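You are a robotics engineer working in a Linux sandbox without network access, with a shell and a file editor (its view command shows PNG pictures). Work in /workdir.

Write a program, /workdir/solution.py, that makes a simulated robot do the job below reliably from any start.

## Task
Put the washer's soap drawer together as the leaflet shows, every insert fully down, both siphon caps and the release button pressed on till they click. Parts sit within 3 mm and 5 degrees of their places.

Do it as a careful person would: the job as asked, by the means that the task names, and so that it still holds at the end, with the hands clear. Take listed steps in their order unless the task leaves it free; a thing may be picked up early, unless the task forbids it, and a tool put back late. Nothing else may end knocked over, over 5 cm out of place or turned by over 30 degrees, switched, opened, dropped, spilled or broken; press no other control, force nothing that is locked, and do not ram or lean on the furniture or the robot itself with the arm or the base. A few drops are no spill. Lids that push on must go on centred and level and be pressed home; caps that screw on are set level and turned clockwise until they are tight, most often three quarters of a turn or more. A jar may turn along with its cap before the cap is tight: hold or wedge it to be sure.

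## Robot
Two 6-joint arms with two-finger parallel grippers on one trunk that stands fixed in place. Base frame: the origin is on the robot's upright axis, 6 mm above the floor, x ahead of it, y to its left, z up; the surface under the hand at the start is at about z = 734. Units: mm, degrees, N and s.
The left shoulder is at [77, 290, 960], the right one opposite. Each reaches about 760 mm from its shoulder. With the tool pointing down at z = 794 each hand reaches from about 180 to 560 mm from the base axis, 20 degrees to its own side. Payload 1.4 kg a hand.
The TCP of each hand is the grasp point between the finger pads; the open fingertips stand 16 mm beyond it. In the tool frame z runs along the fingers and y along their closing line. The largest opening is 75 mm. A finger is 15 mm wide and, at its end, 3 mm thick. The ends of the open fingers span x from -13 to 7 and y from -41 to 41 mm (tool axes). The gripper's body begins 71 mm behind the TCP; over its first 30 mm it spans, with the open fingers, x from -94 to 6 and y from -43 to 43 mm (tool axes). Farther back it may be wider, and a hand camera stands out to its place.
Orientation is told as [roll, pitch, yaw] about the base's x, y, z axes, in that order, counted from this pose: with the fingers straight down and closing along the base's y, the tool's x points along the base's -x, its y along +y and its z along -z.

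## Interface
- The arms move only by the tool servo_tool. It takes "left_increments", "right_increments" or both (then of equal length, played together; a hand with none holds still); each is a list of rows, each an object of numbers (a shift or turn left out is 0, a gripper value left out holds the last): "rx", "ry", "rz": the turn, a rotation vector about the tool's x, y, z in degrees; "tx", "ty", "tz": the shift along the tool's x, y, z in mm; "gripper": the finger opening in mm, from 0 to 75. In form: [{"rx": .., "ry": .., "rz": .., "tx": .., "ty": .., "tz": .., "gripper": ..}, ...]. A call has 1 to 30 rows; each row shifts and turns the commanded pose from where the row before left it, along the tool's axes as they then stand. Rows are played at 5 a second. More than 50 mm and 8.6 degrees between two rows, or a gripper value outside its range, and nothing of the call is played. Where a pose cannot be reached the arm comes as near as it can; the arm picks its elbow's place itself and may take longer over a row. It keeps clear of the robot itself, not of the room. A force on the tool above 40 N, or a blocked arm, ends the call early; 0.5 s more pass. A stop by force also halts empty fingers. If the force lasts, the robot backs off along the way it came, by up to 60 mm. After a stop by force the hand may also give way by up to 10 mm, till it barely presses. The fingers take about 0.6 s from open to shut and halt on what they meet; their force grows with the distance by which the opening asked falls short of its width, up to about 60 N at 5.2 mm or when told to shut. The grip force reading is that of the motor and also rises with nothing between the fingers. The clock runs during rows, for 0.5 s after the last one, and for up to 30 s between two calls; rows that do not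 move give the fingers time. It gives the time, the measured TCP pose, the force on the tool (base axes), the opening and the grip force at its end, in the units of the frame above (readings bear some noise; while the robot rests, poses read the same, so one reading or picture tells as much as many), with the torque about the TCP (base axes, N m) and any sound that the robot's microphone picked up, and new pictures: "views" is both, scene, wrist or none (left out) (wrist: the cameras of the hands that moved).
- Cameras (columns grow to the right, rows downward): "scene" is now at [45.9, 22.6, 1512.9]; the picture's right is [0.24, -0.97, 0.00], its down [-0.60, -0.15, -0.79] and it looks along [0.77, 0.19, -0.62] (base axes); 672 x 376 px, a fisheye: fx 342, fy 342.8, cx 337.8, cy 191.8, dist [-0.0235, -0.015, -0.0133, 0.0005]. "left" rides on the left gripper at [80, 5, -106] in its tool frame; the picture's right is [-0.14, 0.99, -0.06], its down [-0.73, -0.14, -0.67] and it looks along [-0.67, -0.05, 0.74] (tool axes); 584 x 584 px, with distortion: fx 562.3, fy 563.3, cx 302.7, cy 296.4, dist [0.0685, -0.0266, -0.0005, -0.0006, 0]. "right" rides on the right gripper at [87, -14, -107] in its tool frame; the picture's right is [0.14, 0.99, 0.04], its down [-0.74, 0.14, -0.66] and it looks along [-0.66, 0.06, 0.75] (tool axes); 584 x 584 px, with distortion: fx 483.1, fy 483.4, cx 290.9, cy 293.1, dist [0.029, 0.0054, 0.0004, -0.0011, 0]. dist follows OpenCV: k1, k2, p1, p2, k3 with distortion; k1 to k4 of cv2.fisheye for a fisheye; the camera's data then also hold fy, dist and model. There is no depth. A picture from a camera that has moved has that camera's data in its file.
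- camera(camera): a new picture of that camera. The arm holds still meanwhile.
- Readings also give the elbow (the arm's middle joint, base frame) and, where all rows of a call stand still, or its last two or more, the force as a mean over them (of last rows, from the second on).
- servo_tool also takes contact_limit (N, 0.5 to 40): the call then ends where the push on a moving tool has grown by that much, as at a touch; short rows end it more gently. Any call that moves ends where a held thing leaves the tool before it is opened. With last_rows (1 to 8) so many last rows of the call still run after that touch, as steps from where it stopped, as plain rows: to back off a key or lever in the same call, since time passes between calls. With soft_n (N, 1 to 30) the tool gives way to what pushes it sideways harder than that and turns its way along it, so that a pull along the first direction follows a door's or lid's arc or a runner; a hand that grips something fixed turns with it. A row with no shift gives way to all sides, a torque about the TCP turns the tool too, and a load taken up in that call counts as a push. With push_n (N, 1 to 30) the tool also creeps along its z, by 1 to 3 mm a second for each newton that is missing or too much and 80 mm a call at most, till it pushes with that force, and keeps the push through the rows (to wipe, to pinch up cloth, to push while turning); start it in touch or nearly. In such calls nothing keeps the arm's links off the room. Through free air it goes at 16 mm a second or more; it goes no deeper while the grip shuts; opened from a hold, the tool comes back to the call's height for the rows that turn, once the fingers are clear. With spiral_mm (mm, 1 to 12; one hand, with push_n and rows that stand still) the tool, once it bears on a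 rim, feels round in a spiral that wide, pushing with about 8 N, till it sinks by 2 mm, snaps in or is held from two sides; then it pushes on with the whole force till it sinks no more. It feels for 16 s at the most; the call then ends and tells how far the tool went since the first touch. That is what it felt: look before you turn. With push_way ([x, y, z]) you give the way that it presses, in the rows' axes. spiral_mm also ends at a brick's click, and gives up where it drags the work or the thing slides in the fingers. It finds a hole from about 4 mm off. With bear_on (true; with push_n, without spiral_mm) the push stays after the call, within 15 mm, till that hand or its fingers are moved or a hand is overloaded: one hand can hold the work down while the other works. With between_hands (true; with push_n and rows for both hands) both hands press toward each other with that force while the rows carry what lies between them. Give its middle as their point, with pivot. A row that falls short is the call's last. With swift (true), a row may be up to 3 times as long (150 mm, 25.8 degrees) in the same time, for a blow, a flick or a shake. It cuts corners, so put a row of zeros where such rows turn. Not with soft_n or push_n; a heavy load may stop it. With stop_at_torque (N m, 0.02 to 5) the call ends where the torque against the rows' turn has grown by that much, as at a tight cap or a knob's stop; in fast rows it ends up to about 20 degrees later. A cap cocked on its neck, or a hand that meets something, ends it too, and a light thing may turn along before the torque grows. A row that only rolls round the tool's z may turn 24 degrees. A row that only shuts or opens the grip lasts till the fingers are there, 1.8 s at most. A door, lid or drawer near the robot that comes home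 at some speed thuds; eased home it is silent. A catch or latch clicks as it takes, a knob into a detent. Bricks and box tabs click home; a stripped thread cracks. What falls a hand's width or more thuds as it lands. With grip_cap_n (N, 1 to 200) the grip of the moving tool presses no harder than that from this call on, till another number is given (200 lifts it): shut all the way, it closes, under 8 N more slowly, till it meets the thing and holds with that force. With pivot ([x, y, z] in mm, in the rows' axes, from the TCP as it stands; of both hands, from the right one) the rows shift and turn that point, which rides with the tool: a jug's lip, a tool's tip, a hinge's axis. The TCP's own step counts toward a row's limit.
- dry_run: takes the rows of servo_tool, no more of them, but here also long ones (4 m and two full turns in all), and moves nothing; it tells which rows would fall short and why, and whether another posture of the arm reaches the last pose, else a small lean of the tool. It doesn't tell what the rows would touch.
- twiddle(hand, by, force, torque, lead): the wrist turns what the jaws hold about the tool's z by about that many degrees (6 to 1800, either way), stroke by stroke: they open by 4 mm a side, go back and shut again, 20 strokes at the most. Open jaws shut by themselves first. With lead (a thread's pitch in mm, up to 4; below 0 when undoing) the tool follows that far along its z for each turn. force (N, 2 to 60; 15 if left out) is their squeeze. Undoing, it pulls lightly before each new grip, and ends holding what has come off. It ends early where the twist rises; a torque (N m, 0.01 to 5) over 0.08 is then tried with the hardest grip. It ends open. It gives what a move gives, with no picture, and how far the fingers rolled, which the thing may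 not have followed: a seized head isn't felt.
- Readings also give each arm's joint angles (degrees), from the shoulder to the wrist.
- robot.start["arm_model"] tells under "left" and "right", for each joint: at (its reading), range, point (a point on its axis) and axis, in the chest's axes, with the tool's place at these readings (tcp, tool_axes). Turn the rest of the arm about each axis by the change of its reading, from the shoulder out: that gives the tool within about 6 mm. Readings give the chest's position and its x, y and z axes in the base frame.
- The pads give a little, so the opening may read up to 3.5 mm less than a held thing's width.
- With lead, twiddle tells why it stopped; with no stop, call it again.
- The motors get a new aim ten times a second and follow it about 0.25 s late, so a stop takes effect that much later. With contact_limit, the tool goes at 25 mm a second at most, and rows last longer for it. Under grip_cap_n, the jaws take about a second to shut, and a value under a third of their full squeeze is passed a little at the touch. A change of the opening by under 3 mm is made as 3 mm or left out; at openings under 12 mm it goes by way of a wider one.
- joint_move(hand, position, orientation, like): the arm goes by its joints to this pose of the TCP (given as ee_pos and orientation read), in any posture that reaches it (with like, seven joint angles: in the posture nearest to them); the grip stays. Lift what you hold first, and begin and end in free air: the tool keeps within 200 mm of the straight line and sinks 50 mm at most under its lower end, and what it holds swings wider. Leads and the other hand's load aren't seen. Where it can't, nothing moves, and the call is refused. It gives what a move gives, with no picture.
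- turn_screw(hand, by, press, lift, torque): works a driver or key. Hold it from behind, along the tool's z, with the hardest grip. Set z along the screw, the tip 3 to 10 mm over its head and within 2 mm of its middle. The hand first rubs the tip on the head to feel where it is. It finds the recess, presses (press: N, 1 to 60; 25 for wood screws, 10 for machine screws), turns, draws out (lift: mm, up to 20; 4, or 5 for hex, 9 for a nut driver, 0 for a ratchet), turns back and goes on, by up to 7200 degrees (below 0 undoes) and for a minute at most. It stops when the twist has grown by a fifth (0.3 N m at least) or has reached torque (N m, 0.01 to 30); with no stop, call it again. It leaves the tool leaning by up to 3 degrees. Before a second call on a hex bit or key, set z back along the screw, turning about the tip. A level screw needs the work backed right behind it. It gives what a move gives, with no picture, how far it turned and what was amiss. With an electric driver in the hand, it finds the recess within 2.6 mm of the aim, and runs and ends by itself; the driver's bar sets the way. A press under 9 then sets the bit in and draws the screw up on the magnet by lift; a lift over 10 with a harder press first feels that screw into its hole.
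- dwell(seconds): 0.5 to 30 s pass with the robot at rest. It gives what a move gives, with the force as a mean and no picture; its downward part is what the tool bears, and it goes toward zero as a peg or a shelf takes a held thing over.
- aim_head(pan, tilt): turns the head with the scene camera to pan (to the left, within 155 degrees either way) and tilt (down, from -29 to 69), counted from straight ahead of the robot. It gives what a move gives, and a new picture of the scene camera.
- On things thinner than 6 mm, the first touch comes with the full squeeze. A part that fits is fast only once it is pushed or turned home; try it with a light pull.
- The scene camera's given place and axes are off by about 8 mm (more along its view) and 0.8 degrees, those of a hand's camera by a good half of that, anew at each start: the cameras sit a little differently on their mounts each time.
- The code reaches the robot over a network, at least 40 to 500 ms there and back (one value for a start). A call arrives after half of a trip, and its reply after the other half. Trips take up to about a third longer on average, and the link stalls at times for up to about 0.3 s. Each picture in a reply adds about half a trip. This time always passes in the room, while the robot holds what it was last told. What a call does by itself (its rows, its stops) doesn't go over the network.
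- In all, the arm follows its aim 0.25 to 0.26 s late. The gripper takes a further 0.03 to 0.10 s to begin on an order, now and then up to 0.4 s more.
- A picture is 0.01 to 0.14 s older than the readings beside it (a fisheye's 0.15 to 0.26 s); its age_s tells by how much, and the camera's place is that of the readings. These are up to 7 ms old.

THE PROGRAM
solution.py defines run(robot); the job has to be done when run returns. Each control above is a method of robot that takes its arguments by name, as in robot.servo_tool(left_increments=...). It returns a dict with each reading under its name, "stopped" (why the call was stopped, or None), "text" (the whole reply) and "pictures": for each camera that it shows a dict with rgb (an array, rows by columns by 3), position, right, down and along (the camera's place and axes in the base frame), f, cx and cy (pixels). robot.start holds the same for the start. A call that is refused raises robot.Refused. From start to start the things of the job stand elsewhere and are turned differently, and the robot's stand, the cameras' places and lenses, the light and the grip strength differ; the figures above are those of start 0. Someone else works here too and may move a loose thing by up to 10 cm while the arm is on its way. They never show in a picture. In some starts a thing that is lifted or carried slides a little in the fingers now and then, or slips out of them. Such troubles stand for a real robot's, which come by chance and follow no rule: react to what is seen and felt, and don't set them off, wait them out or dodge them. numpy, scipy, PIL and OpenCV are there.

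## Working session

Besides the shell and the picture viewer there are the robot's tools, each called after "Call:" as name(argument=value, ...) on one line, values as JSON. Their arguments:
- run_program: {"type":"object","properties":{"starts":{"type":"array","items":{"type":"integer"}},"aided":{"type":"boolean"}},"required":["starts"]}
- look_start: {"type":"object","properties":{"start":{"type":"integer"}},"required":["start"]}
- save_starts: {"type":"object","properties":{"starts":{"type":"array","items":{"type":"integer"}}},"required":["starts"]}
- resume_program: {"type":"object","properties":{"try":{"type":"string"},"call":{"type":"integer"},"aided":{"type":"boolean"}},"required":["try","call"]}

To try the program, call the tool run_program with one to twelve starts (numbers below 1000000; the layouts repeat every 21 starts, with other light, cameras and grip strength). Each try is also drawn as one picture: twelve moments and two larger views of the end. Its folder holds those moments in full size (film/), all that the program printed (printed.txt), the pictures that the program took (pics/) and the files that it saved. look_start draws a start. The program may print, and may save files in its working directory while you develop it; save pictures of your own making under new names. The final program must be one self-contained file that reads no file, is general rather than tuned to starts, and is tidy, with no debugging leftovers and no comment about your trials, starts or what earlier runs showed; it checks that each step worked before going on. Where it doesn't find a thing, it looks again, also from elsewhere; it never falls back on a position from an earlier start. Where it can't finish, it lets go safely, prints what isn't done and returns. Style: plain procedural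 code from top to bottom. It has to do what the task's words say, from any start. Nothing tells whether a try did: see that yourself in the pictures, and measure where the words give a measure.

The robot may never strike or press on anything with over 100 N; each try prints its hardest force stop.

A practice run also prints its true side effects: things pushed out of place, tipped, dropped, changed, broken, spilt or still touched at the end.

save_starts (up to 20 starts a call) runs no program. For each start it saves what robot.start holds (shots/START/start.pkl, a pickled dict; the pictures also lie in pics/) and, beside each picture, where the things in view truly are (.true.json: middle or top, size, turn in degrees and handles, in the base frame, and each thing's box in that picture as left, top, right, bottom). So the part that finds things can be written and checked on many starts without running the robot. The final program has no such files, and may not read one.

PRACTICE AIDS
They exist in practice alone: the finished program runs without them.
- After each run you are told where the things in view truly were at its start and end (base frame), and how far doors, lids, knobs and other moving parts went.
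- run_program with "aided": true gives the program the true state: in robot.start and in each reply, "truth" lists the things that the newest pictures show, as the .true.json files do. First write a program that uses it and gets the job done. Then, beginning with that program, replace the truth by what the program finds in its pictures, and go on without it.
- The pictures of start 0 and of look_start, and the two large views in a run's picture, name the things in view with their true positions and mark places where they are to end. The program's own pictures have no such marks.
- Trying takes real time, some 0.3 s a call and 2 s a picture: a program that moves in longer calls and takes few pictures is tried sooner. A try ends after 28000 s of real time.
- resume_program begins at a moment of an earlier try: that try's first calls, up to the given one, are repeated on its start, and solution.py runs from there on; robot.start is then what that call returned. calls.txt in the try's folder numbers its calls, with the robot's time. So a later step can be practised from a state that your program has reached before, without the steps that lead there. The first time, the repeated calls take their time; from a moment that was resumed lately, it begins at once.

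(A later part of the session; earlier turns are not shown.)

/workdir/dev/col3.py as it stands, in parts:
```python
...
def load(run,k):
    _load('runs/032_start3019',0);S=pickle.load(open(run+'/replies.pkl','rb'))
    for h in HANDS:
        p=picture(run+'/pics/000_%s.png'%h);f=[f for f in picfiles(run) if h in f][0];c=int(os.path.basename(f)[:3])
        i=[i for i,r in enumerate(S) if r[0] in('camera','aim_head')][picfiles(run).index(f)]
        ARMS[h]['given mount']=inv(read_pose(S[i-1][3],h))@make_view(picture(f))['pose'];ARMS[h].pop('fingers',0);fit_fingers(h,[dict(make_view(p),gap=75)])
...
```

```bash
cd /workdir && sed -n 212,300p runs/038_start4016/log.txt | cut -c1-150
```

```text
261/54 inspect grille 0.75 [-0.6 -3.6  0.5 -0.2 -0.  -0.1]
261/54   plan cost 5.9
261/54 PLAN grille grille right True False 58.0 [-41, -40] [ 653.6 -402.3  757.5] [ 534.5 -119.5  797.1]
263/55   registered 0.59 12 [-0.6 -1.9  1.1 -0.   0.1  0.1]
263/55 take grille 0.56 640 [ 0.6  0.7  0.3 -0.3 -0.3  0.8]
265/55   descend [-1.2 -0.9  2.2] 0
268/55 gripped 31.2 [-0.3 -1.4  2.8  0.7 -0.3 -0.1]
270/55 lift [ 0.4  0.1 -3.3]
276/57   drawer right 0.68 253 [ 0.1 -2.9 -0.5 -0.2  0.  -0.1]
276/57   drawer left 0.7 1301 [-0.  -0.  -0.3  0.   0.1  0. ]
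276/57 in hand 2 0.72 888 [ 1.7 -0.1  0.1  0.5 -0.1 -0.1]
277/57 lined up [ 1.3 -0.5  0.   0.4 -1.2 -0.5] [-1.2  0.5  5.6 -0.6 -0.1  0.5]
279/59   drawer right 0.66 212 [ 0.1  0.1 -0.1 -0.   0.   0. ]
279/59   drawer left 0.7 1256 [ 0.1 -0.   0.   0.   0.   0. ]
279/59 in hand 2 0.72 839 [ 1.8 -0.2 -0.   0.4 -0.1 -0.1]
281/59 lined up [-0.  -0.3  0.   0.4 -0.6  0.1] [-1.1  2.4  7.8  0.2 -0.1 -0.1]
282/59   land 1.1 [-1.3  2.8  2.2  2.5  0.7 -0.4] [-1.  -0.1  1.5]
283/59   land 1.1 [-1.5  0.8 -0.7  2.   0.5 -0.3] [-2.  -1.2  2.7]
284/59   land 1.1 [-1.6  0.7 -0.9  2.   0.5 -0.3] [-0.6  0.4  2.6]
286/61   drawer right 0.62 143 [-0.9  1.  -0.2 -0.1 -0.  -0. ]
286/61   drawer left 0.69 1206 [-0.  -0.1 -0.1  0.   0.  -0. ]
286/61 in hand 2 0.75 749 [ 1.6 -0.2  0.1  0.4 -0.3 -0.1]
286/61   on rim [-0.5  1.7 -0.7  2.1  0.6 -0.3]
287/61   feel 2.5 [ 1.   1.1 -1.6  1.9  0.4 -0.2] [-0.1  0.2  4.1]
288/61   feel 3.7 [ 1.5  0.7 -1.9  1.9  0.3 -0.3] [0.1 1.1 4.9]
289/61   feel 4.9 [ 2.4 -0.2 -2.2  1.7  0.1 -0.2] [-0.1  0.9  5.5]
290/61   land 1.1 [ 0.7  1.5 -0.9  2.   0.4 -0.1] [-1.8 -1.2  3.8]
292/63   drawer right 0.61 146 [ 0.  -0.6 -0.1 -0.   0.1  0. ]
292/63   drawer left 0.7 1212 [ 0.1 -0.  -0.   0.   0.   0. ]
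292/63 in hand 2 0.74 759 [ 1.7 -0.1  0.   0.4 -0.3 -0.1]
292/63   on rim [ 0.   1.4 -0.8  2.2  0.4 -0.2]
293/63   feel 2.5 [ 0.3  1.  -1.4  2.1  0.4 -0.2] [-0.9 -0.8  4.2]
294/63   feel 3.7 [ 0.5  0.4 -2.   2.   0.3 -0.2] [-0.5  0.2  5.2]
295/63   feel 4.9 [ 0.8 -0.1 -2.4  1.9  0.2 -0.3] [1.5 1.1 6.5]
296/63   feel 6.1 [ 1.8 -1.  -2.7  1.6  0.1 -0.2] [1.8 1.3 7.3]
297/63   land 1.1 [ 0.4  1.3 -1.2  2.2  0.4 -0.2] [-1.1  0.9  4.2]
299/65   drawer right 0.61 146 [-0.1 -0.1 -0.4 -0.   0.   0. ]
299/65   drawer left 0.69 1212 [-0. -0. -0.  0.  0. -0.]
299/65 in hand 2 0.75 757 [ 1.7 -0.1 -0.   0.4 -0.4 -0.1]
299/65   on rim [ 0.2  1.4 -0.9  2.3  0.4 -0.3]
300/65   feel 2.5 [ 0.3  0.8 -1.3  2.2  0.3 -0.2] [1.7 0.4 5.2]
301/65   feel 3.7 [ 0.4  0.5 -1.4  2.1  0.3 -0.2] [1.2 1.4 4.8]
302/65   feel 4.9 [ 0.7 -0.3 -1.8  1.9  0.3 -0.2] [1.5 0.3 6.5]
303/65   feel 6.1 [ 1.1 -1.5 -2.6  1.6  0.2 -0.3] [ 2.3 -0.3  7.8]
304/65   feel 7.3 [ 0.8 -2.1 -3.   1.5  0.  -0.1] [2.5 0.8 8.3]
305/65   land 1.1 [ 0.4  0.9 -0.9  2.1  0.3 -0.3] [-3.6 -1.4  4.3]
307/67   drawer right 0.61 150 [-0.2  0.1  0.  -0.1  0.1  0. ]
307/67   drawer left 0.69 1209 [-0.1 -0.  -0.  -0.   0.  -0. ]
307/67 in hand 2 0.76 753 [ 1.7 -0.1  0.   0.3 -0.6 -0.1]
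307/67   on rim [ 0.4  1.2 -0.9  2.4  0.3 -0.3]
308/67   feel 2.5 [ 0.6  0.6 -1.1  2.3  0.3 -0.3] [-0.4  0.5  4.3]
309/67   feel 3.7 [ 0.7  0.3 -1.5  2.3  0.3 -0.2] [1.  0.8 5.9]
310/67   feel 4.9 [-0.  -0.5 -2.1  2.1  0.3 -0.2] [0.5 0.  6.3]
311/67   feel 6.1 [ 0.1 -1.8 -2.5  1.8  0.2 -0.1] [2.2 0.9 7.4]
312/67   feel 7.3 [ 0.4 -2.3 -2.7  1.7  0.2 -0.1] [3.1 1.9 7.2]
313/67   feel 8.5 [ 0.5 -3.3 -3.   1.5  0.3 -0.3] [2.9 0.7 7.1]
314/67   land 1.1 [ 0.6  0.5 -0.8  2.3  0.5 -0.5] [-0.8  0.2  5.2]
316/67 lift [-0.4 -1.  -3.8]
320/69   drawer right 0.67 237 [ 0.8  0.3  1.2  0.1 -0.2 -0.1]
320/69   drawer left 0.7 1272 [ 0.3  0.3  0.3 -0.  -0.   0.1]
320/69 in hand 2 0.75 883 [ 1.5 -0.   0.2  0.3 -0.9 -0. ]
323/69 lined up [-0.9 -0.7  0.   0.1 -0.4 -0. ] [-1.6  3.7  9.5  0.6  0.3  0. ]
325/71   drawer right 0.68 216 [ 0.1 -0.6  0.3 -0.  -0.1 -0.1]
325/71   drawer left 0.7 1407 [-0.1 -0.   0.  -0.  -0.  -0. ]
325/71 in hand 2 0.75 871 [ 1.6 -0.   0.1  0.3 -0.9 -0. ]
330/71 lined up [ 0.1  0.   0.   0.2 -0.8 -0. ] [-0.8  2.4  8.3  0.1  0.2  0. ]
331/71   land 1.1 [-1.6  3.7  4.3  2.8  1.1 -0.3] [-0.1 -0.8  0.7]
332/71   land 1.1 [-1.1  2.4 -0.1  2.3  0.9 -0.3] [-0.7 -0.1  1. ]
333/71   land 1.1 [-0.7  1.6 -1.4  2.1  0.9 -0.3] [0.4 1.  2.8]
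334/71   land 1.1 [-0.8  1.5 -1.5  2.1  0.9 -0.3] [-0.8  0.4  3.7]
336/73   drawer right 0.63 147 [-0.6 -0.7 -1.2  0.1  0.2 -0.1]
336/73   drawer left 0.7 1264 [ 0.1  0.   0.  -0.   0.   0. ]
336/73 in hand 2 0.77 756 [ 1.6 -0.  -0.   0.3 -0.8 -0. ]
336/73   on rim [-1.4  2.  -0.3  2.2  0.8 -0.2]
337/73   feel 2.5 [-0.5  1.7 -0.6  2.1  0.6 -0.3] [1.2 0.8 4.1]
338/73   feel 3.7 [ 1.2  0.5 -1.5  1.8  0.  -0.3] [0.2 1.8 4.5]
339/73   feel 4.9 [ 1.7  0.  -1.8  1.7 -0.  -0.2] [1.8 1.7 5.2]
340/73   land 1.1 [ 0.2  1.4 -1.1  2.   0.2 -0.2] [-1.2 -1.4  4.2]
342/75   drawer right 0.62 148 [ 0.2  0.2 -0.2  0.  -0.  -0. ]
342/75   drawer left 0.7 1251 [ 0.1 -0.1 -0.   0.   0.  -0. ]
342/75 in hand 2 0.75 756 [ 1.6 -0.1  0.   0.2 -0.9 -0. ]
342/75   on rim [ 0.4  1.2 -0.8  2.1  0.2 -0.2]
343/75   feel 2.5 [-0.2  0.4 -1.   2.   0.2 -0.2] [ 0.7 -0.2  4.2]
344/75   feel 3.7 [-0.1  0.  -1.2  1.9  0.2 -0.1] [0.6 0.4 4.6]
345/75   feel 4.9 [-0.1 -1.1 -2.1  1.6  0.2 -0.1] [1.1 0.3 6.2]
346/75   feel 6.1 [ 0.3 -1.7 -2.5  1.4  0.1 -0.1] [1.7 1.  6.4]
347/75   land 1.1 [ 0.4  1.  -0.8  2.1  0.2 -0.2] [-2.7 -0.7  4.3]
349/77   drawer right 0.62 150 [-0.  0.  0.  0. -0.  0.]
349/77   drawer left 0.71 1247 [ 0.  -0.1  0.  -0.   0.   0. ]
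```

```bash
cd /workdir && cat src/c_things.py
```

```text
# ---------------------------------------------------------------------------
# The drawer and its parts. The drawer's frame has its origin under the middle
# of the body, x towards the button's tab and y towards the lane with the tubes.
# A part's frame lies in the middle of its underside, with the drawer's axes
# when the part is in its place.
# ---------------------------------------------------------------------------
def mirrored(boxes):
    return list(boxes) + [(x0, x1, -y1, -y0, z0, z1) for x0, x1, y0, y1, z0, z1 in boxes]


def rib_pair(x, lane):
    return [(x - 1.5, x + 1.5, *sorted((lane * y, lane * (y + 4))), 3, 44) for y in (1.5, 53)]


LANE = 29.25
BOARD_THICKNESS = 12.0
DRAWER_BOXES = ([(-110, 110, -60, 60, 0, 3), (-110, -107, -60, 60, 3, 48), (107, 110, -60, 60, 3, 48),
                 (-107, 107, -1.5, 1.5, 3, 48), (-114.1, -110, -20, 20, 0, 48), (-117.1, -114.1, -30, 30, 0, 48),
                 (110, 140, -12, 12, 30, 36), (11.6, 107, 1.5, 5.5, 38, 41.5), (11.6, 107, 53, 57, 38, 41.5)]
                + mirrored([(-107, 107, 57, 60, 3, 48)]) + rib_pair(-3.5, 1) + rib_pair(3.5, 1)
                + rib_pair(-28.5, -1) + rib_pair(-21.5, -1) + rib_pair(60.6, -1))
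DRAWER_ROUNDS = [(-58, LANE, 9, 3, 7), (-58, LANE, 4.5, 7, 29), (65, LANE, 9, 3, 7), (65, LANE, 4.5, 7, 29),
                 (128, 0, 4, 36, 45)]
BLOCKS = mirrored([(-90, -50, 60.6, 70.6, 0, 12), (50, 90, 60.6, 70.6, 0, 12), (110.6, 120.6, 25, 50, 0, 12)])
RACKS = [(x, x + 8, y - 30, y + 30, 0, 14) for x in (-230, -218) for y in (-25, 80)]
BOARD_BOX = (-350, 350, -80, 160, -BOARD_THICKNESS, 0)

DRAWER = make_shape(DRAWER_BOXES + BLOCKS, DRAWER_ROUNDS, spacing=2.5)
STATION = make_shape(DRAWER_BOXES + BLOCKS + RACKS + [BOARD_BOX], DRAWER_ROUNDS, spacing=3.5)
FIXTURES = make_shape(BLOCKS + RACKS, spacing=20)
BOARD = make_shape([np.add(BOARD_BOX, (1, -1, 1, -1, 0, -1))], spacing=300)
GROUND = make_shape([BOARD_BOX, (-900, 900, -600, 600, -300, -BOARD_THICKNESS)], spacing=300)
LEAFLET_LEAN = 25.0
LEAFLET = make_shape([(-210, 210, 0, 3, 0, 297)], spacing=8)
LEAFLET_FOOT = make_shape([(-215, 215, 0, 260, 0, 3)], spacing=50)

CAP = make_shape(rounds=[(0, 0, 8, 0, 28)], rings=[(4.75, 0)], spacing=1.2, bevel=0.25)
BUTTON = make_shape(rounds=[(0, 0, 10, 0, 14)], rings=[(4.0, 0)], spacing=1.2, bevel=0.5)
DIVIDER, GATE = (make_shape([(-1.5, 1.5, -27.25, 27.25, 0, height), (-1.5, 1.5, -12, 12, height, 62)], spacing=1.5, bevel=0.18)
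                 for height in (44, 38))
STRAINER = make_shape([(-21.8, 21.8, -27.25, 27.25, 0, 2), (-21.8, -18.8, -27.25, 27.25, 2, 36),
                       (18.8, 21.8, -27.25, 27.25, 2, 36), (-2, 2, -24.25, 24.25, 32, 36), (-2, 2, -12, 12, 36, 62)]
                      + mirrored([(-18.8, 18.8, 24.25, 27.25, 2, 36)]), bevel=0.45)
GRILLE = make_shape([(-16, 16, -6, 6, 5, 23)] + mirrored([(-50.5, 50.5, 19, 27.25, 0, 5)])
                    + [(x0, x1, -19, 19, 0, 5) for x0, x1 in
                       ((-50.5, -44), (-40, -36), (-32, -28), (-24, 24), (28, 32), (36, 40), (44, 50.5))])
PANEL = make_shape([(-14, 0, -75, 75, 0, 66), (0, 7, -35, 35, 48, 53), (-14.1, -14, -45.7, 45.7, 7.1, 29.9)]
                   + mirrored([(0, 7, 30.8, 35, 0, 48), (4, 7, 22, 30.8, 0, 48)]), bevel=0.75)

HALF_TURNS = [pose(rotation=turn(Z * a)) for a in (0, 180)]
FINE_TURNS = [pose(rotation=turn(Z * a)) for a in range(0, 360, 5)]
ALL_TURNS = FINE_TURNS[::3]
UPRIGHT, ON_SIDE, UPSIDE_DOWN = np.eye(3), turn(Y * 90), turn(Y * 180)
BORE = shift_grid(3, 1), [6.5 * way[:3, 0] for way in ALL_TURNS], Z, 0.75
PULL_FIELD = ([(-14, y, z) for y in (-40, -10, 0, 10, 40) for z in (14, 19, 24)],
              [(-14, y, 35) for y in (-10, 0, 10)] + [(-14, y, z) for y in (-52, 52) for z in (14, 24)], X, 0.86)
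MAKESHIFT = 12

# alike: turns that leave the part the same. rests: how it can lie on the table.
# grips: (point, closing direction, width, reluctance) of the ways to take it. keep off: what a finger could catch on.
# mark: what tells its two sides apart: dark points, light points, the way into them, their ratio, the turn-over.
KINDS = {
    "cap": {"shape": CAP, "colour": "blue", "alike": ALL_TURNS, "rests": [ON_SIDE, UPRIGHT, UPSIDE_DOWN],
            "grips": [((0, 0, 19), Y, 16, 0), ((0, 0, 11), Y, 16, 0.6), ((0, 0, 14), Z, 28, 1.5)],
            "mark": (*BORE, pose(28 * Z, UPSIDE_DOWN))},
    "button": {"shape": BUTTON, "colour": "orange", "alike": ALL_TURNS, "rests": [UPRIGHT, ON_SIDE, UPSIDE_DOWN],
               "grips": [((0, 0, 8.5), Y, 20, 0), ((0, 0, 5.5), Y, 20, 0.3), ((0, 0, 7), Z, 14, 1.5)],
               "mark": (*BORE, pose(14 * Z, UPSIDE_DOWN))},
    "divider": {"shape": DIVIDER, "colour": "grey", "alike": HALF_TURNS, "rests": [UPRIGHT, ON_SIDE],
                "grips": [((0, 0, 52), X, 3, 0), ((0, 0, 20), Y, 54.5, MAKESHIFT)]},
    "grille": {"shape": GRILLE, "colour": "blue", "alike": HALF_TURNS, "rests": [UPRIGHT, UPSIDE_DOWN],
               "grips": [((0, 0, 16), Y, 12, 0), ((0, 0, 16), X, 32, 1), ((4, 0, 19), Y, 12, 3),
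                         ((0, 0, 2.5), Y, 54.5, MAKESHIFT)]},
    "strainer": {"shape": STRAINER, "colour": "yellow", "alike": HALF_TURNS, "rests": [UPRIGHT, ON_SIDE, turn(X * 90)],
                 "grips": [((0, 0, 51), X, 4, 0), ((0, 0, 16), X, 43.6, MAKESHIFT), ((0, 0, 16), Y, 54.5, MAKESHIFT)]},
    "panel": {"shape": PANEL, "colour": "grey", "alike": HALF_TURNS[:1], "rests": [UPRIGHT, ON_SIDE, turn(Y * -90)],
              "grips": ([((-7, y, 63.2), X, 14, abs(y) / 16) for y in (0, 25, -25, 50, -50)]
                        + [((-7, y, 64.8), X, 14, abs(y) / 16 + 0.2) for y in (0, 25, -25)]
                        + [((-7, y, 33), Z, 66, MAKESHIFT) for y in (40, -40)]),
              "keep off": [make_shape([(0, 7, -35, 35, 48, 54.3)])],
              "mark": (*PULL_FIELD, pose(-14 * X, turn(Z * 180)))},
}
KINDS["gate"] = dict(KINDS["divider"], shape=GATE, colour="green")

# The leaflet's steps in their order. seat: the part's place in the drawer. mouth: the height at which its underside
# first meets the drawer. It is offered with a tilt over the landing spot, so that its lowest corner enters first,
# and is then pushed towards one guide after the other till it has sunk in so far.
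STEPS = [dict(zip(("name", "kind", "seat", "mouth", "tilt", "landing", "guides", "sunk", "snaps"), row)) for row in (
    ("first siphon cap", "cap", (-58, LANE, 7.8), 30.5, (0, 0, 0), (0, 0), [(0, 0)], 4, True),
    ("second siphon cap", "cap", (65, LANE, 7.8), 30.5, (0, 0, 0), (0, 0), [(0, 0)], 4, True),
    ("divider", "divider", (0, LANE, 3.7), 48, (3, 0, 0), (0, 2), [(0, -1.5)], 6, False),
    ("grille", "grille", (56, LANE, 40.2), 48, (3, 1, -0.3), (-1, 2), [(1, -1.5)], 4.5, False),
    ("liquid gate", "gate", (-25, -LANE, 3.7), 48, (3, 0, 0), (0, 2), [(0, -1.5)], 6, False),
    ("strainer", "strainer", (84.5, -LANE, 3), 48, (3, 3, 0), (-1, 2), [(1.5, -1.5)], 6, False),
    ("release button", "button", (128, 0, 36.5), 45.5, (0, 0, 0), (0, 0), [(0, 0)], 3, True),
    ("front panel", "panel", (-117.5, 0, 0.8), 48, (5, 0, 0.4), (-2.8, -12), [(1.5, -12), (4, 3), (0, 2)], 7, False))]
```

```bash
cd /workdir && awk -F/ '$1>=166 && $1<=280' runs/038_start4022/log.txt | grep -v -E "registered|  end" | cut -c1-170 | head -70
```

```text
166/36 inspect cap 0.69 [-0.1  0.1  0.   0.  -0.   0.1]
166/36   plan cost 9.46
166/36 PLAN second siphon cap cap right False False 42.0 [-45, 35] [345.7 141.7 755.6] [ 340.  -138.1  747.5]
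169/37 take cap 0.6 97 [ 0.3 -0.5  0.2 -0.   0.   0.2]
179/37   descend [-0.2  6.7  2.6] 0
188/37 gripped 0.0 [ 3.8 20.2 16.1 -1.3  2.4 -1.8]
190/37 TROUBLE the fingers missed the cap
190/37 checkpoint second siphon cap
193/38 inspect cap 0.67 [ 1.3  5.5 -0.1 -0.   0.  13.4]
193/38   plan cost 8.05
193/38 PLAN second siphon cap cap left False False 42.0 [-45, 35] [345.5 150.1 755.6] [340.  136.7 747.7]
195/39 take cap 0.55 98 [ 0.5  0.3  1.2  0.  -0.  -0.4]
197/39   descend [-2.   2.5  1.6] 0
203/39 gripped 14.5 [ 0.2 -0.4  2.9  0.1  0.1 -0.1]
205/39 lift [-0.2  1.6 -1.7]
208/40 in hand 1 0.48 47 [ 1.4 -0.   4.1 -0.   0.5 -0. ]
208/40 in hand 1 0.56 45 [ 0.1 -0.   6.5 -0.   0.6 -0. ]
211/40 down [-1.4 -0.5 -2.   0.4  0.1 -0.3] [-1.3  1.4  4.5]
215/40 checkpoint second siphon cap
217/41 inspect cap 0.79 [ 1.1 -3.  -0.2 -0.  -0.   0.9]
217/41   plan cost 2.23
217/41 PLAN second siphon cap cap right True False 42.0 [-20, -20] [339.7 135.3 747.2] [515.3 -48.6 767.2]
220/42 take cap 0.64 98 [-0.1  0.5  0.   0.1  0.   0.9]
231/42   descend [ 1.7 11.1  5.2] 0
240/42 gripped 0.0 [ 5.3 20.3 28.  -0.7  2.3  0.4]
242/42 TROUBLE the fingers missed the cap
242/42 checkpoint second siphon cap
244/43 inspect cap 0.7 [-2.3 -0.1  0.1 -0.   0.   0. ]
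244/43   plan cost 2.93
244/43 PLAN second siphon cap cap right True False 42.0 [-20, -20] [337.3 135.3 747.3] [515.3 -48.6 767.2]
246/44 take cap 0.61 98 [ 1.8  1.   0.2  0.   0.1 -0.1]
258/44   descend [ 5.4 15.4  2.3] 0
267/44 gripped 0.0 [11.7 25.9 25.1  0.5  2.7 -0.8]
269/44 TROUBLE the fingers missed the cap
269/44 checkpoint second siphon cap
271/45 inspect cap 0.7 [ 1.   1.3  0.4 -0.   0.1 -0. ]
271/45   plan cost 3.42
271/45 PLAN second siphon cap cap left True False 42.0 [-30, -30] [338.3 136.6 747.8] [515.3 -48.6 767.2]
274/46 take cap 0.62 99 [ 0.6 -1.5 -0.2 -0.  -0.   4.2]
276/46   descend [ 1.4 -2.4 -0. ] 0
279/46 gripped 15.0 [-0.7 -1.1  0.9  0.  -0.3  0. ]
```

```bash
cd /workdir && cat src/h_handle.py
```

```text
# ---------------------------------------------------------------------------
# Taking parts and setting them down
# ---------------------------------------------------------------------------
def lose(part):
    """Note that a part's pose is no longer known."""
    for hand, arm in ARMS.items():
        if arm["held"] is part:
            part["pose"], arm["held"] = tool_now(hand) @ part["in_hand"], None
    part["last"] = np.r_[part["pose"][:2, 3], WORLD["board"][2, 3]]
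    part["pose"] = None
    return Trouble(f"the {part['kind']} is not where it should be")


def check_hold(hand):
    part = ARMS[hand]["held"]
    if ARMS[hand]["gap"] < max(part["width"] / 2 - 1, 0.6):
        raise lose(part)


def lift(robot, hand, height):
    """Lift the held part straight up, unless it holds fast."""
    relax(robot, hand)
    rise(robot, hand, 20, 6)
    log("lift", ARMS[hand]["force"])
    if ARMS[hand]["force"][2] < -8:
        kind = ARMS[hand]["held"]["kind"]
        let_go(robot, hand, 10)
        raise Trouble(f"the {kind} does not come free")
    if height > 25:
        rise(robot, hand, height - 20, 8)
    check_hold(hand)


def jog_level(robot, hand, goal, tolerance=3.0):
    """Jog the fingers to the height that they have in the goal pose, as far as they are free to go. Gives their miss."""
    for jogs_left in range(3, -1, -1):
        miss = apply(tool_now(hand) - goal, PINCH)
        if -2.5 < miss[2] < tolerance or not jogs_left or not jog(robot, hand, np.sign(miss[2])):
            break
    return miss


def descend(robot, hand, goal, tolerance):
    """Lower the open fingers round a part, anew if one comes down on top of it. Tells whether they got there."""
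    tips = placed_balls(goal, hand_balls(hand, ARMS[hand]["gap"]))
    floor, aim = max((ground_height(tips[:, :3]) - tips @ (0, 0, 1, -1)).max(), 0), goal
    for _ in range(3):
        settle(robot, hand, goal, tolerance=tolerance)
        go_straight(robot, hand, aim, 8)
        miss = jog_level(robot, hand, goal)
        log("  descend", miss, floor)
        if miss[2] < floor + 5.5:
            settle(robot, hand, goal, tolerance=1.3, tries=4)
            return True
        rise(robot, hand, 20)
        aim = shifted(aim, miss * (-0.7, -0.7, 0))
    return False


def scoop(robot, hand, goal, gap):
    """Narrow fingers whose closing line slopes, and slide them down and forward till the part lies deep between them."""
    upward, miss = goal[:3, 1] * np.sign(goal[2, 1]), apply(tool_now(hand) - goal, PINCH)
    play(robot, hand, [ARMS[hand]["aim"]] * 2, gap)
    for force in (1, 2, 2.6, 3.3, 4.2, 5.3, 6.5):
        lean_on(robot, hand, 1.5 * (miss[2] > 2), force * unit(upward * (1, 1, 0)))
        miss = apply(tool_now(hand) - goal, PINCH)
        log("  sloping", force, miss, miss @ upward, ARMS[hand]["force"])
        if miss @ upward > (1 if force < 2 else -1):
            break


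def grasp(robot, part, move, goal):
    """Shut the fingers, which stand near the goal pose, on a part. Tells whether they hold it."""
    hand = move["hand"]
    grip, width, _ = (column[move["grip"]] for column in grip_table(hand, part["kind"]))
    relax(robot, hand, min(width + 16, move["opening"]))
    if part["pose"] is not None:
        jog_level(robot, hand, straddling(goal, ARMS[hand]["gap"] - width), 3.7)
        if abs(goal[2, 1]) > 0.15:
            scoop(robot, hand, goal, width + 5)
    play(robot, hand, [ARMS[hand]["aim"]] * 3, 0)
    log("gripped", ARMS[hand]["gap"], difference(tool_now(hand), goal, apply(goal, PINCH)))
    if not max(width - 4.5, 0.6) < ARMS[hand]["gap"] < width + 2:
        relax(robot, hand, move["opening"])
        return False
    slip = apply(inv(tool_now(hand)) @ goal, PINCH) - PINCH
    part.update(pose=None, in_hand=shifted(inv(grip), slip * (1, 0, 1)), width=width, grip=move["grip"])
    ARMS[hand]["held"] = part
    return True


def take(robot, part, move):
    """Come over a part, see where it is from there unless it is hidden, grip it and lift it."""
    hand = move["hand"]
    part.setdefault("bad grips", []).append((hand, move["grip"]))
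    goal = move["start"] @ grip_table(hand, part["kind"])[0][move["grip"]]
    come_over(robot, hand, within_reach(hand, goal), 30, move["opening"])
    view = registered(hand_view(robot, hand))
    if in_sight(view, apply(part["pose"], KINDS[part["kind"]]["shape"]["filling"]), screens_for(part)).mean() > 0.45:
        fit = track_lying(part, [view], 0.1)
        log("take", part["kind"], fit["merit"], fit["count"], difference(fit["pose"], part["pose"], fit["pivot"]))
        if fit["merit"] < 0.3:
            raise lose(part)
        goal = nudged(goal, difference(fit["pose"], part["pose"], apply(goal, PINCH)) * (1, 1, 1, 0, 0, 1), apply(goal, PINCH))
    goal, spare = within_reach(hand, goal), move["opening"] - grip_table(hand, part["kind"])[1][move["grip"]]
    if norm((straddling(goal, spare) - tool_now(hand))[:2, 3]) > 5:
        go_straight(robot, hand, shifted(straddling(goal, spare), 30 * Z))
    if not (descend(robot, hand, straddling(goal, spare), spare / 9) and grasp(robot, part, move, goal)):
        rise(robot, hand, 50)
        raise Trouble(f"the fingers missed the {part['kind']}")
    lift(robot, hand, 50)
    part["bad grips"].pop()


def hand_over(robot, part, move):
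    """Hold a part out in the air, and take it with the other hand."""
    taker, giver = move["hand"], other_hand(move["hand"])
    grip, width = grip_table(taker, part["kind"])[0][move["grip"]], part["width"]
    travel(robot, giver, joints_for(giver, move["start"] @ inv(part["in_hand"])))
    travel(robot, taker, joints_for(taker, move["start"] @ grip @ STAND_OFF), move["opening"], False)
    for _ in range(3):
        check_hold(giver)
        see_in_hand(giver, [hand_view(robot, giver)], 7)
        place, view = tool_now(giver) @ part["in_hand"], hand_view(robot, taker)
        fit = track(part, [view], place, trust([1] * 6), shift_grid(10, 1, *view["pose"][:3, :2].T))
        log("offered", fit["merit"], fit["count"], difference(fit["pose"], place, fit["pivot"]))
        if fit["merit"] > 0.4:
            mend(view, place, fit["pose"])
        go_straight(robot, taker, place @ grip @ pose(-30 * Z))
        go_straight(robot, taker, place @ grip, 7)
        settle(robot, taker, place @ grip, tolerance=1.5, axes=tool_now(taker)[:3, :3], tries=4)
        settle(robot, giver, tool_now(taker) @ inv(part["in_hand"] @ grip), apply(part["in_hand"] @ grip, PINCH), 1.5,
               axes=tool_now(giver)[:3, :3], tries=4)
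        if grasp(robot, part, move, tool_now(giver) @ part["in_hand"] @ grip):
            ARMS[giver]["held"] = None
            relax(robot, giver, width + 20)
            go_straight(robot, giver, tool_now(giver) @ STAND_OFF)
            travel(robot, giver, parked(giver))
            return
        go_straight(robot, taker, place @ grip @ STAND_OFF)
    raise Trouble(f"the {part['kind']} could not be passed to the other hand")


def see_in_hand(hand, views, radius):
    """Find how the held part has slid and turned between the fingers' pads. Tells whether it is to be seen there."""
    part, tool = ARMS[hand]["held"], tool_now(hand)
    x, y, z = tool[:3, :3].T
    planned = inv(grip_table(hand, part["kind"])[0][part["grip"]])
    expected = tool @ nudged(planned, difference(part["in_hand"], planned, PINCH) * (1, 0, 1, 0, 1, 0), PINCH)
    fits = []
    for reach, step in ((radius, 1.0), (16, 1.5)):
        # The button is too squat for a small tilt to show.
        tilt = 0.1 if part["kind"] == "button" else reach / 3
        fits.append(track(part, views, expected, trust([reach / 3, 0.1, reach / 3, 0.1, tilt, 0.05], tool[:3, :3]),
                          shift_grid(reach, step, x, z), np.outer(np.arange(-(reach // 2), reach // 2 + 1) * 2.5 * step, y),
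                          apply(tool, PINCH)))
        log("in hand", len(views), fits[-1]["merit"], fits[-1]["count"], difference(inv(tool) @ fits[-1]["pose"], planned, PINCH))
        if fits[-1]["merit"] > 0.48:
            break
    fit = fits[-1] if fits[-1]["merit"] > fits[0]["merit"] + 0.04 else fits[0]
    if fit["merit"] > 0.3:
        part["in_hand"] = inv(tool) @ fit["pose"]
    return fit["merit"] > 0.3


def let_go(robot, hand, spare):
    part = ARMS[hand]["held"]
    relax(robot, hand)
    part["pose"], ARMS[hand]["held"] = tool_now(hand) @ part["in_hand"], None
    play(robot, hand, [ARMS[hand]["aim"]] * 2, part["width"] + 3)
    relax(robot, hand, part["width"] + spare)
    rise(robot, hand, 50, 7)


def set_down(robot, hand, target):
    """Stand or lay the held part on the ground, in about the target pose."""
    part = ARMS[hand]["held"]
    kind = KINDS[part["kind"]]
    come_over(robot, hand, target @ inv(part["in_hand"]), 25)
    check_hold(hand)
    see_in_hand(hand, [registered(hand_view(robot, hand))], 5)
    goal = target @ inv(part["in_hand"])
    go_straight(robot, hand, goal, 5)
    for _ in range(4):
        if not jog(robot, hand, 1):
            break
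    log("down", difference(tool_now(hand), goal, apply(goal, PINCH)), ARMS[hand]["force"])
    let_go(robot, hand, 20)
    rotation = levelled(part["kind"], part["pose"])[:3, :3]
    up = rotation[:, np.abs(rotation[2]).argmax()]
    level = turn_onto(up * np.sign(up[2]), Z) @ rotation
    part["pose"] = resting(kind["shape"], apply(part["pose"], kind["shape"]["middle"]), level)


def put_aside(robot, hand):
    """Set the held part down wherever that is easiest."""
    part = ARMS[hand]["held"]
    check_hold(hand)
    places = np.vstack(stops_for(part, KINDS[part["kind"]]["rests"]))
    slip = grip_table(hand, part["kind"])[0][part["grip"]] @ part["in_hand"]
    costs = grip_costs(hand, part["kind"], places @ inv(slip), obstacles_besides(), 30, 20, 1)[:, part["grip"]]
    costs += 5 * (places[:, 2, 2] < 0.9)
    if not np.isfinite(costs.min()):
        raise Trouble(f"there is no place to set the {part['kind']} down")
    set_down(robot, hand, places[costs.argmin()])
```

```bash
cd /workdir && python - <<'E'
import pickle,numpy as np
np.set_printoptions(precision=1,suppress=True,linewidth=200)
R=pickle.load(open('runs/038_start4022/replies.pkl','rb'))
for i in range(216,243):
    r=R[i];d=r[3]
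    print(i+1,r[0],d.get('stopped'),np.array(d.get('right_ee_pos',[])),np.array(d.get('right_joint angles',[])),np.array(d.get('left_ee_pos',[])),np.array(d.get('right_ft_force',[])))
print(R[225][3]['text'][:600]);print(R[225][1:3])
E
```

```text
217 camera None [] [] [] []
218 servo_tool None [ 267.9 -447.9  975. ] [-30.6   5.3   0.  100.3  75.3  89.7 -30.2] [268.6 450.1 981.7] [ 2.4 -1.5  1.4]
219 servo_tool None [332.6 126.3 806.5] [56.8 53.9  0.  65.1 43.8 89.5  5.3] [268.3 449.9 981.7] [0.7 1.  1.3]
220 camera None [] [] [] []
221 servo_tool None [333.9 126.1 806.8] [56.8 53.9  0.  65.  43.7 89.6  4.2] [268.3 449.9 981.7] [-1.8 -1.9 -0.1]
222 servo_tool None [333.1 124.3 810. ] [56.8 54.   0.  64.1 45.3 89.7  4.2] [268.3 449.9 981.7] [-3.1 -2.7 -0.2]
223 servo_tool None [334.5 123.9 813.7] [56.8 54.   0.  63.2 46.3 90.   3.7] [268.3 449.9 981.7] [-2.3 -3.5 -1. ]
224 servo_tool None [336.8 126.1 820.9] [56.8 54.1  0.  61.4 47.7 90.3  3.8] [268.3 449.9 981.7] [-3.1 -5.1 -0.1]
225 servo_tool None [338.3 126.3 828. ] [56.8 54.2  0.  59.5 49.7 90.7  3.9] [268.3 449.9 981.7] [-3.1 -5.6 -1.3]
226 servo_tool None [338.3 127.6 834.6] [56.8 54.2  0.  57.9 51.3 90.5  3.9] [268.3 449.9 981.8] [-2.5 -4.6  0.1]
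227 servo_tool None [339.  126.5 841.1] [56.8 54.3  0.  56.3 53.2 90.9  3.9] [268.3 449.9 981.8] [-2.9 -4.3 -0.4]
228 servo_tool None [336.7 129.2 847.6] [56.7 54.4  0.  54.7 54.8 89.6  3.9] [268.3 449.9 981.8] [-2.6 -3.3 -0.2]
229 servo_tool None [335.5 128.4 778. ] [56.8 56.7  0.  66.6 39.  89.8  4.2] [268.3 449.9 981.8] [-0.2  0.9  0.9]
230 servo_tool None [336.5 131.5 776. ] [56.8 57.7  0.  65.1 39.5 89.5  4.4] [268.3 449.9 981.8] [-3.3 -5.6  0. ]
231 servo_tool None [337.3 135.6 775. ] [56.9 58.9  0.  63.1 40.4 89.2  4.6] [268.3 449.9 981.8] [-3.7 -5.2  0.5]
232 servo_tool None [337.  130.9 781.2] [56.9 58.9  0.  61.4 43.6 89.8  4.1] [268.3 449.9 981.8] [-2.5 -4.   0.3]
233 servo_tool None [335.5 125.6 784.7] [56.8 59.   0.  60.4 46.1 90.3  4.1] [268.3 449.9 981.8] [-2.8 -2.9  0. ]
234 servo_tool None [337.9 127.6 793.5] [56.8 59.1  0.  58.1 48.2 90.7  4.2] [268.3 449.9 981.8] [-2.1 -3.7  0.1]
235 servo_tool None [337.5 125.5 797.9] [56.8 59.1  0.  56.9 50.1 90.8  3.7] [268.3 449.9 981.8] [-3.  -4.7 -0.7]
236 servo_tool None [339.5 131.8 805. ] [56.8 59.2  0.  55.2 50.6 90.2  3.8] [268.3 449.9 981.8] [-3.1 -4.9 -0.3]
237 servo_tool None [340.1 135.  803.1] [56.8 60.5  0.  53.2 51.5 89.8  3.9] [268.3 449.9 981.8] [-3.7 -6.8  0.3]
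238 servo_tool None [339.9 137.6 801.8] [56.8 61.2  0.  52.2 51.8 89.3  4. ] [268.3 449.9 981.8] [-5.1 -6.7  0.1]
239 servo_tool None [340.8 141.1 799.7] [56.9 62.5  0.  50.  52.5 89.   4.1] [268.3 449.9 981.8] [-4.1 -6.7  0.4]
240 servo_tool None [340.7 141.  799.8] [56.9 62.5  0.  50.  52.5 89.   4.1] [268.3 449.9 981.8] [-3.  -5.2  0.3]
241 servo_tool None [343.9 148.3 809.1] [56.8 62.6  0.  47.9 53.1 88.5  4.2] [268.3 449.9 981.8] [-2.4 -4.5  0. ]
242 servo_tool None [345.  153.1 863.2] [56.8 64.2  0.  32.6 66.4 87.9  4.2] [268.2 449.9 981.8] [-3.9 -5.6 -1.3]
243 servo_tool None [308.8  84.5 855.1] [56.5 49.4  0.  61.9 61.3 88.  -1.1] [268.2 449.9 981.8] [ 1.2  1.1 -0.2]
time_s: 547.0
left_ee_pos: [268.3, 449.9, 981.8]
left_orientation: [0.3, -0.5, 0.0]
left_ft_force: [0.1, -0.3, -2.4]
left_torque: [0.05, -0.01, 0.02]
left_finger_gap: 74.6
left_finger_force: 0.0
left_joint angles: [-30.7, 4.1, 0.0, 99.9, 75.5, 90.0, -30.7]
left_elbow: [93.1, 319.9, 1222.9]
right_ee_pos: [338.3, 127.6, 834.6]
right_orientation: [0.6, -16.5, 52.7]
right_ft_force: [-2.5, -4.6, 0.1]
right_torque: [-0.02, -0.05, 0.03]
right_finger_gap: 42.0
right_finger_force: 0.1
right_joint angles: [56.8, 54.2, 0.0, 57.9, 51.3, 90.5, 3.9]
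right_elbow: [187.8, -103.9, 1114.0]
right joints allow a 
({'left': array([ 30.9,   3.9,  98.6,  76.1,  -0.8, -31.3]), 'right': array([56.8, 54. , 59.4, 50.9, -0.8, -3.8])}, ['right_increments'])
```

```bash
cd /workdir && cat src/e_arm.py
```

```text
# ---------------------------------------------------------------------------
# Moving. The joints are springs with dry friction, so each is commanded
# a little beyond where it should stop; that lead is learnt along the way.
# ---------------------------------------------------------------------------
STIFFNESS = np.radians([80.0, 80.0, 80.0, 10.0, 10.0, 10.0])
FIRST_LEADS = np.array([[-0.3, -1.6, -1.0, -0.5, -0.75, -0.8], [0.35, 1.2, 0.6, 0.65, 0.8, 0.8]])
SLOW_FRICTION = np.array([1, 1.35, 1, 1, 1, 1])
SHOULDER, ROLL = np.eye(6)[[1, 5]]
# An arm's errors: joint offsets, sag of the joints under load, the camera's mount, the arm's base.
ERROR_SPREADS = np.array([2, 2, 2, 3, 3, 3] + [0.1, 0.15, 0.15, 1, 1, 0.5] + [4] * 3 + [0.4] * 3 + [2] * 3 + [0.4] * 3)


class Trouble(Exception):
    """A step did not go as planned."""


def weight_torques(hand, q):
    """Roughly the torques (N m) that hold the arm up."""
    def energy(angles):
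        elbow = 264 * np.cos(np.radians(angles[1]))
        wrist = elbow + (turn(Y * (angles[1] + angles[2] - 90)) @ (245, 0, 60))[2]
        return 0.00981 * (0.9 * apply(forward(hand, angles), (-40, 0, -100))[2] + wrist + 1.5 * elbow)
    return (np.array([energy(q + step) for step in np.eye(6) * 0.01]) - energy(q)) / np.radians(0.01)


def model_tool(hand, q, errors=None, torques=None):
    """Where the tool is, by the arm's known errors, when the joints read q."""
    errors = ARMS[hand]["errors"] if errors is None else errors
    torques = weight_torques(hand, q) if torques is None else torques
    return nudged(forward(hand, q + errors[:6] - errors[6:12] * torques), errors[18:], np.array([60, 300 * SIDE[hand], 960]))


def true_tool(hand, q):
    """The same, mended by what the hand's camera saw last if that was near by."""
    tool, (seen_at, step) = model_tool(hand, q), ARMS[hand]["mend"]
    return nudged(tool, step * np.exp(-(norm(tool[:3, 3] - seen_at) / 150) ** 4), seen_at)


def tool_now(hand):
    return true_tool(hand, ARMS[hand]["q"])


def joints_for(hand, tool):
    """The joint readings at which the tool really has this pose, or None."""
    q = inverse(hand, tool) - ARMS[hand]["offsets"]
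    for _ in range(3):
        if np.isfinite(q).all():
            q = q + inverse(hand, tool) - inverse(hand, true_tool(hand, q))
    return q if (q > JOINT_LOW + 1).all() and (q < JOINT_HIGH - 1).all() and q[2] > 20 else None


def within_reach(hand, goal):
    """A tool pose, leaning outwards a little where the arm would be too nearly stretched."""
    across = unit(np.cross(Z, goal[:3, 3] - (60, 300 * SIDE[hand], 0)))
    for lean in range(10):
        tool = nudged(goal, np.r_[0, 0, 0, -lean * across], apply(goal, PINCH))
        q = joints_for(hand, tool)
        if q is not None and q[2] > 32:
            return tool
    return goal


def balls_at(hand, q):
    return arm_balls(hand, q + ARMS[hand]["offsets"], ARMS[hand]["gap"])


def other_hand(hand):
    return HANDS[hand == "left"]


def note_readings(reply):
    WORLD["sounds"] += re.findall(r"snap|click|pop", " ".join(re.findall(r"heard:.*", reply.get("text", ""))))
    for hand in HANDS:
        if hand + "_ee_pos" in reply:
            q = inverse(hand, read_pose(reply, hand))
            ARMS[hand].update(gap=reply[hand + "_finger_gap"], force=np.array(reply[hand + "_ft_force"]))
            if np.isfinite(q).all():
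                ARMS[hand]["q"] = q


def jump(robot, hand, tool):
    """A free move by the joints, which also makes the commanded pose known."""
    angles = Rotation.from_matrix(tool[:3, :3] @ DOWN).as_euler("xyz", degrees=True)
    try:
        note_readings(robot.joint_move(hand=hand, position=tool[:3, 3].tolist(), orientation=angles.tolist()))
    except robot.Refused as refusal:
        raise Trouble(f"a move of the {hand} arm was refused: {refusal}") from refusal
    ARMS[hand].update(aim=inverse(hand, tool), astray=False)


def play(robot, hand, aims, gap=None):
    """Command one set of joint angles after the other."""
    arm, rows = ARMS[hand], []
    for aim in np.clip(aims, JOINT_LOW, JOINT_HIGH):
        whole = inv(forward(hand, arm["aim"])) @ forward(hand, aim)
        count = int(max(norm(whole[:3, 3]) / 47, norm(turn_vector(whole)) / 8.3)) + 1
        tools = [forward(hand, q) for q in np.linspace(arm["aim"], aim, count + 1)]
        for change in (inv(a) @ b for a, b in zip(tools, tools[1:])):
            rows.append(dict(zip(("tx", "ty", "tz", "rx", "ry", "rz"), np.r_[change[:3, 3], turn_vector(change)].tolist())))
        arm["aim"] = aim
    if gap is not None:
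        rows[0]["gripper"] = float(np.clip(gap, 0, WIDE_OPEN))
    for first in range(0, len(rows), 30):
        reply = robot.servo_tool(**{hand + "_increments": rows[first:first + 30]})
        note_readings(reply)
        if reply["stopped"] or "out of reach" in reply["text"]:
            arm.update(aim=arm["q"], astray=True)
            raise Trouble(f"the {hand} arm was stopped: {reply['stopped'] or 'out of reach'}")


def lead_for(hand, change, slow=False):
    """The commands' lead that moves joints the way of the change and leaves the others at rest."""
    down, up = ARMS[hand]["leads"]
    return (up + down) / 2 + (up - down) / 2 * np.sign(change) * (np.abs(change) > 0.15) * (SLOW_FRICTION if slow else 1)


def relax(robot, hand, gap=None):
    """Gently take the tension out of the joints, and set the fingers."""
    tense, slack = ARMS[hand]["aim"], ARMS[hand]["q"] + lead_for(hand, np.zeros(6))
    play(robot, hand, list(np.linspace(tense, slack, int(np.abs(tense - slack).max()) + 2)[1:]) + [slack], gap)


def jog(robot, hand, way):
    """The smallest move of the shoulder, down (1) or up (-1). Tells whether the tool was free to go."""
    before, height = ARMS[hand]["q"], tool_now(hand)[2, 3]
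    for extra in (0.85, 1.25, 1.8, 2.5):
        play(robot, hand, [before + lead_for(hand, way * SHOULDER) + way * extra * SHOULDER] * 2)
        if way > 0 and ARMS[hand]["force"][2] > 3:
            break
        if way * (ARMS[hand]["q"] - before)[1] > 0.25:
            return way * (height - tool_now(hand)[2, 3]) > 1.2
    return False


def follow(robot, hand, path, stride=35.0, gap=None, learn=True):
    """Go through the joint angles of a path, the tool by about the stride (mm) a row."""
    arm = ARMS[hand]
    corners, aims = [arm["q"]] + list(path), []
    for start, end in zip(corners, corners[1:]):
        sweep = jacobian(hand, (start + end) / 2) @ (end - start)
        count = int(max(norm(sweep[:3]) / stride, norm(sweep[3:]) / min(7.5, stride / 2))) + 1
        aims += list(np.linspace(start, end, count + 1)[1 if aims else 0:] + lead_for(hand, end - start, not learn))
    play(robot, hand, aims + aims[-1:] * 2, gap)
    if learn:
        for joint in np.flatnonzero(np.abs(corners[-1] - corners[-2]) > 1):
            way = int(corners[-1][joint] > corners[-2][joint])
            surprise = arm["aim"][joint] - arm["q"][joint] - arm["leads"][way, joint]
            arm["leads"][way, joint] += 0.3 * np.clip(surprise, -0.7, 0.7)


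def go_straight(robot, hand, goal, stride=10.0, learn=False):
    start = tool_now(hand)
    step = difference(goal, start, start[:3, 3])
    shares = np.linspace(0, 1, int(norm(step[:3]) / 25) + 2)[1:]
    path = [joints_for(hand, nudged(start, step * share, start[:3, 3])) for share in shares]
    if path[-1] is None:
        raise Trouble(f"the {hand} hand cannot reach its goal")
    follow(robot, hand, [q for q in path if q is not None], stride, learn=learn)


def point_slopes(hand, point):
    """The Jacobian of a point that rides with the tool."""
    slopes = jacobian(hand, ARMS[hand]["q"] + ARMS[hand]["offsets"])
    slopes[:3] += np.cross(np.radians(slopes[3:].T), tool_now(hand)[:3, :3] @ point).T
    return slopes


def lead_for_force(hand, point, force):
    """The commands' lead with which a point of the tool exerts a force (N)."""
    return np.degrees(point_slopes(hand, point)[:3].T @ force) / 1000 / STIFFNESS


def lean_on(robot, hand, bearing, force, twist=0.0):
    """Let the shoulder bear down by so many degrees beyond its friction, while the fingers or what they hold
    exert a force and are twisted about the upright by so many degrees."""
    arm = ARMS[hand]
    point = arm["held"]["in_hand"][:3, 3] if arm["held"] else PINCH
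    change = bearing * SHOULDER + twist / point_slopes(hand, point)[5, 5] * ROLL
    aim = arm["q"] + change + lead_for(hand, change) + lead_for_force(hand, point, force)
    aim[1] -= lead_for_force(hand, point, force * Z)[1]
    play(robot, hand, list(np.linspace(arm["aim"], aim, int(np.abs(aim - arm["aim"])[3:].max()) + 2)[1:]) + [aim])


def wrist_change(hand, goal, point, lowered=False, axes=np.eye(3)):
    """The change of the wrist's joints that brings a point of the tool in line, along the third of the axes, with its
    place in the goal pose, and the miss that it mends. If the shoulder is yet to lower the tool, its arc is allowed for."""
    here, both = tool_now(hand), np.kron(np.eye(2), axes.T)
    slopes, miss = both @ point_slopes(hand, point), both @ difference(goal, here, apply(here, point))
    rows, joints = ([0, 1, 5, 2], [3, 4, 5, 1]) if lowered else ([0, 1, 5], [3, 4, 5])
    change = np.r_[0, 0, 0, np.linalg.lstsq(slopes[np.ix_(rows, joints)], miss[rows], rcond=0.01)[0][:3]]
    return change, miss - slopes[:, 1] * miss[2] / slopes[2, 1] if lowered else miss


def nudge_wrist(robot, hand, change, boost, extra=0.0):
    """Turn the wrist's joints a little. The boost grows for those that lag."""
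    before, way = ARMS[hand]["q"], np.sign(change) * (np.abs(change) > (1, 1, 1, 0.06, 0.08, 0.25))
    sides = (way > 0).astype(int), np.arange(6)
    change = np.clip(change, -2, 2) * np.abs(way)
    play(robot, hand, [before + change + lead_for(hand, way) + way * boost[sides] + extra] * 2)
    boost[sides] += 0.8 * np.clip(way * (before + change - ARMS[hand]["q"]), -0.3, 0.5)


def settle(robot, hand, goal, point=PINCH, tolerance=1.0, lowered=False, axes=np.eye(3), tries=7):
    """Bring a point of the tool over its place in the goal pose. The large joints move in jerks,
    so this is left to the wrist."""
    boost = np.zeros((2, 6))
    for _ in range(tries):
        change, miss = wrist_change(hand, goal, point, lowered, axes)
        if norm(miss[:2]) < tolerance and abs(miss[5]) < tolerance:
            break
        nudge_wrist(robot, hand, change, boost)


def raised(hand, q, height):
    """Joint angles with the tool so much higher, leaning outwards as far as the wrist needs it."""
    tool, across = forward(hand, q), turn(Z * q[0]) @ Y
    for lean in range(0, 60, 4):
        high = inverse(hand, nudged(tool, np.r_[height * Z, -lean * across], tool[:3, 3]))
        if (high > np.minimum(q, JOINT_LOW + 3) - 0.1).all() and (high < np.maximum(q, JOINT_HIGH - 3) + 0.1).all() \
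                and high[2] > min(q[2] - 1, 30):
            return high
    return q - (0, height / 8, 0, 0, 0, 0)


def path_room(hand, path, obstacles):
    """The least free space of an arm along a path of joint angles."""
    poses = np.vstack([np.linspace(a, b, int(np.abs((b - a) * (2, 2, 2, 1, 1, 0.6)).max() / 3) + 2)
                       for a, b in zip(path, path[1:])])
    balls = np.vstack([balls_at(hand, q) for q in poses])
    other = balls_at(other_hand(hand), ARMS[other_hand(hand)]["q"])
    return clearances(balls, obstacles + [(GROUND, WORLD["board"])]).min(), ball_gap(balls, other)


def parked(hand):
    return inverse(hand, pose((270, 450 * SIDE[hand], 980), DOWN))


def get_clear(robot, hand):
    """After a stop, go up into free air and make the commanded pose known again. The other arm gives way if it must."""
    try:
        rise(robot, hand, 70)
    except Trouble:
        other = other_hand(hand)
        follow(robot, other, [raised(other, ARMS[other]["q"], 30) + (12 * SIDE[other], 0, 0, 0, 0, 0)], 10, learn=False)
        rise(robot, hand, 40)
    jump(robot, hand, forward(hand, np.clip(ARMS[hand]["q"], JOINT_LOW + 2, JOINT_HIGH - 2)))


def travel(robot, hand, goal, gap=None, yielding=True):
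    """Go to these joint angles over all that stands in the way; the other arm makes room if it must."""
    if goal is None:
        raise Trouble(f"the {hand} hand cannot reach its goal")
    if ARMS[hand]["astray"]:
        get_clear(robot, hand)
    start, obstacles, choices = ARMS[hand]["q"], obstacles_besides(), []
    wanted = min(18, path_room(hand, [start] * 2, obstacles)[0] - 3, path_room(hand, [goal] * 2, obstacles)[0] - 3)
    least = 30 if norm((forward(hand, goal) - forward(hand, start))[:2]) < 50 else 85
    for height, drawn_in in ((least, 0), (110, 0), (140, 0), (100, 25), (180, 0), (150, 45), (60, 0)):
        ends = [raised(hand, q, max(WORLD["board"][2, 3] + height - (balls_at(hand, q) @ (0, 0, 1, -1)).min(), 0))
                for q in (start, goal)]
        over = [ends[0], (ends[0] + ends[1]) / 2 + drawn_in * np.array([0, -1, 1, 0, 0, 0]), ends[1]]
        path = [start] + over + [goal]
        room, apart = path_room(hand, path, obstacles)
        choices.append((min(room - wanted, path_room(hand, over, obstacles)[0] - 18, FAR if yielding else apart - 30), apart, path))
        if choices[-1][0] >= 0:
            break
    margin, apart, path = max(choices, key=lambda choice: choice[0])
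    if margin < -15:
        raise Trouble(f"there is no free way for the {hand} hand")
    if apart < 30 and yielding and norm(goal - parked(hand)) > 1:
        travel(robot, other_hand(hand), parked(other_hand(hand)))
    follow(robot, hand, [q for before, q in zip(path, path[1:]) if np.abs(q - before).max() > 0.01] or [goal], gap=gap)


def come_over(robot, hand, goal, height, gap=None):
    """Travel to so high above a tool pose, leaning if it is not to be reached otherwise."""
    high, low = joints_for(hand, shifted(goal, height * Z)), joints_for(hand, goal)
    travel(robot, hand, raised(hand, low, height) if high is None and low is not None else high, gap)


def rise(robot, hand, height, stride=10.0):
    """Lift the tool straight up."""
    q = ARMS[hand]["q"]
    follow(robot, hand, [raised(hand, q, h) for h in np.linspace(0, height, int(height / 25) + 2)[1:]], stride, learn=False)
```

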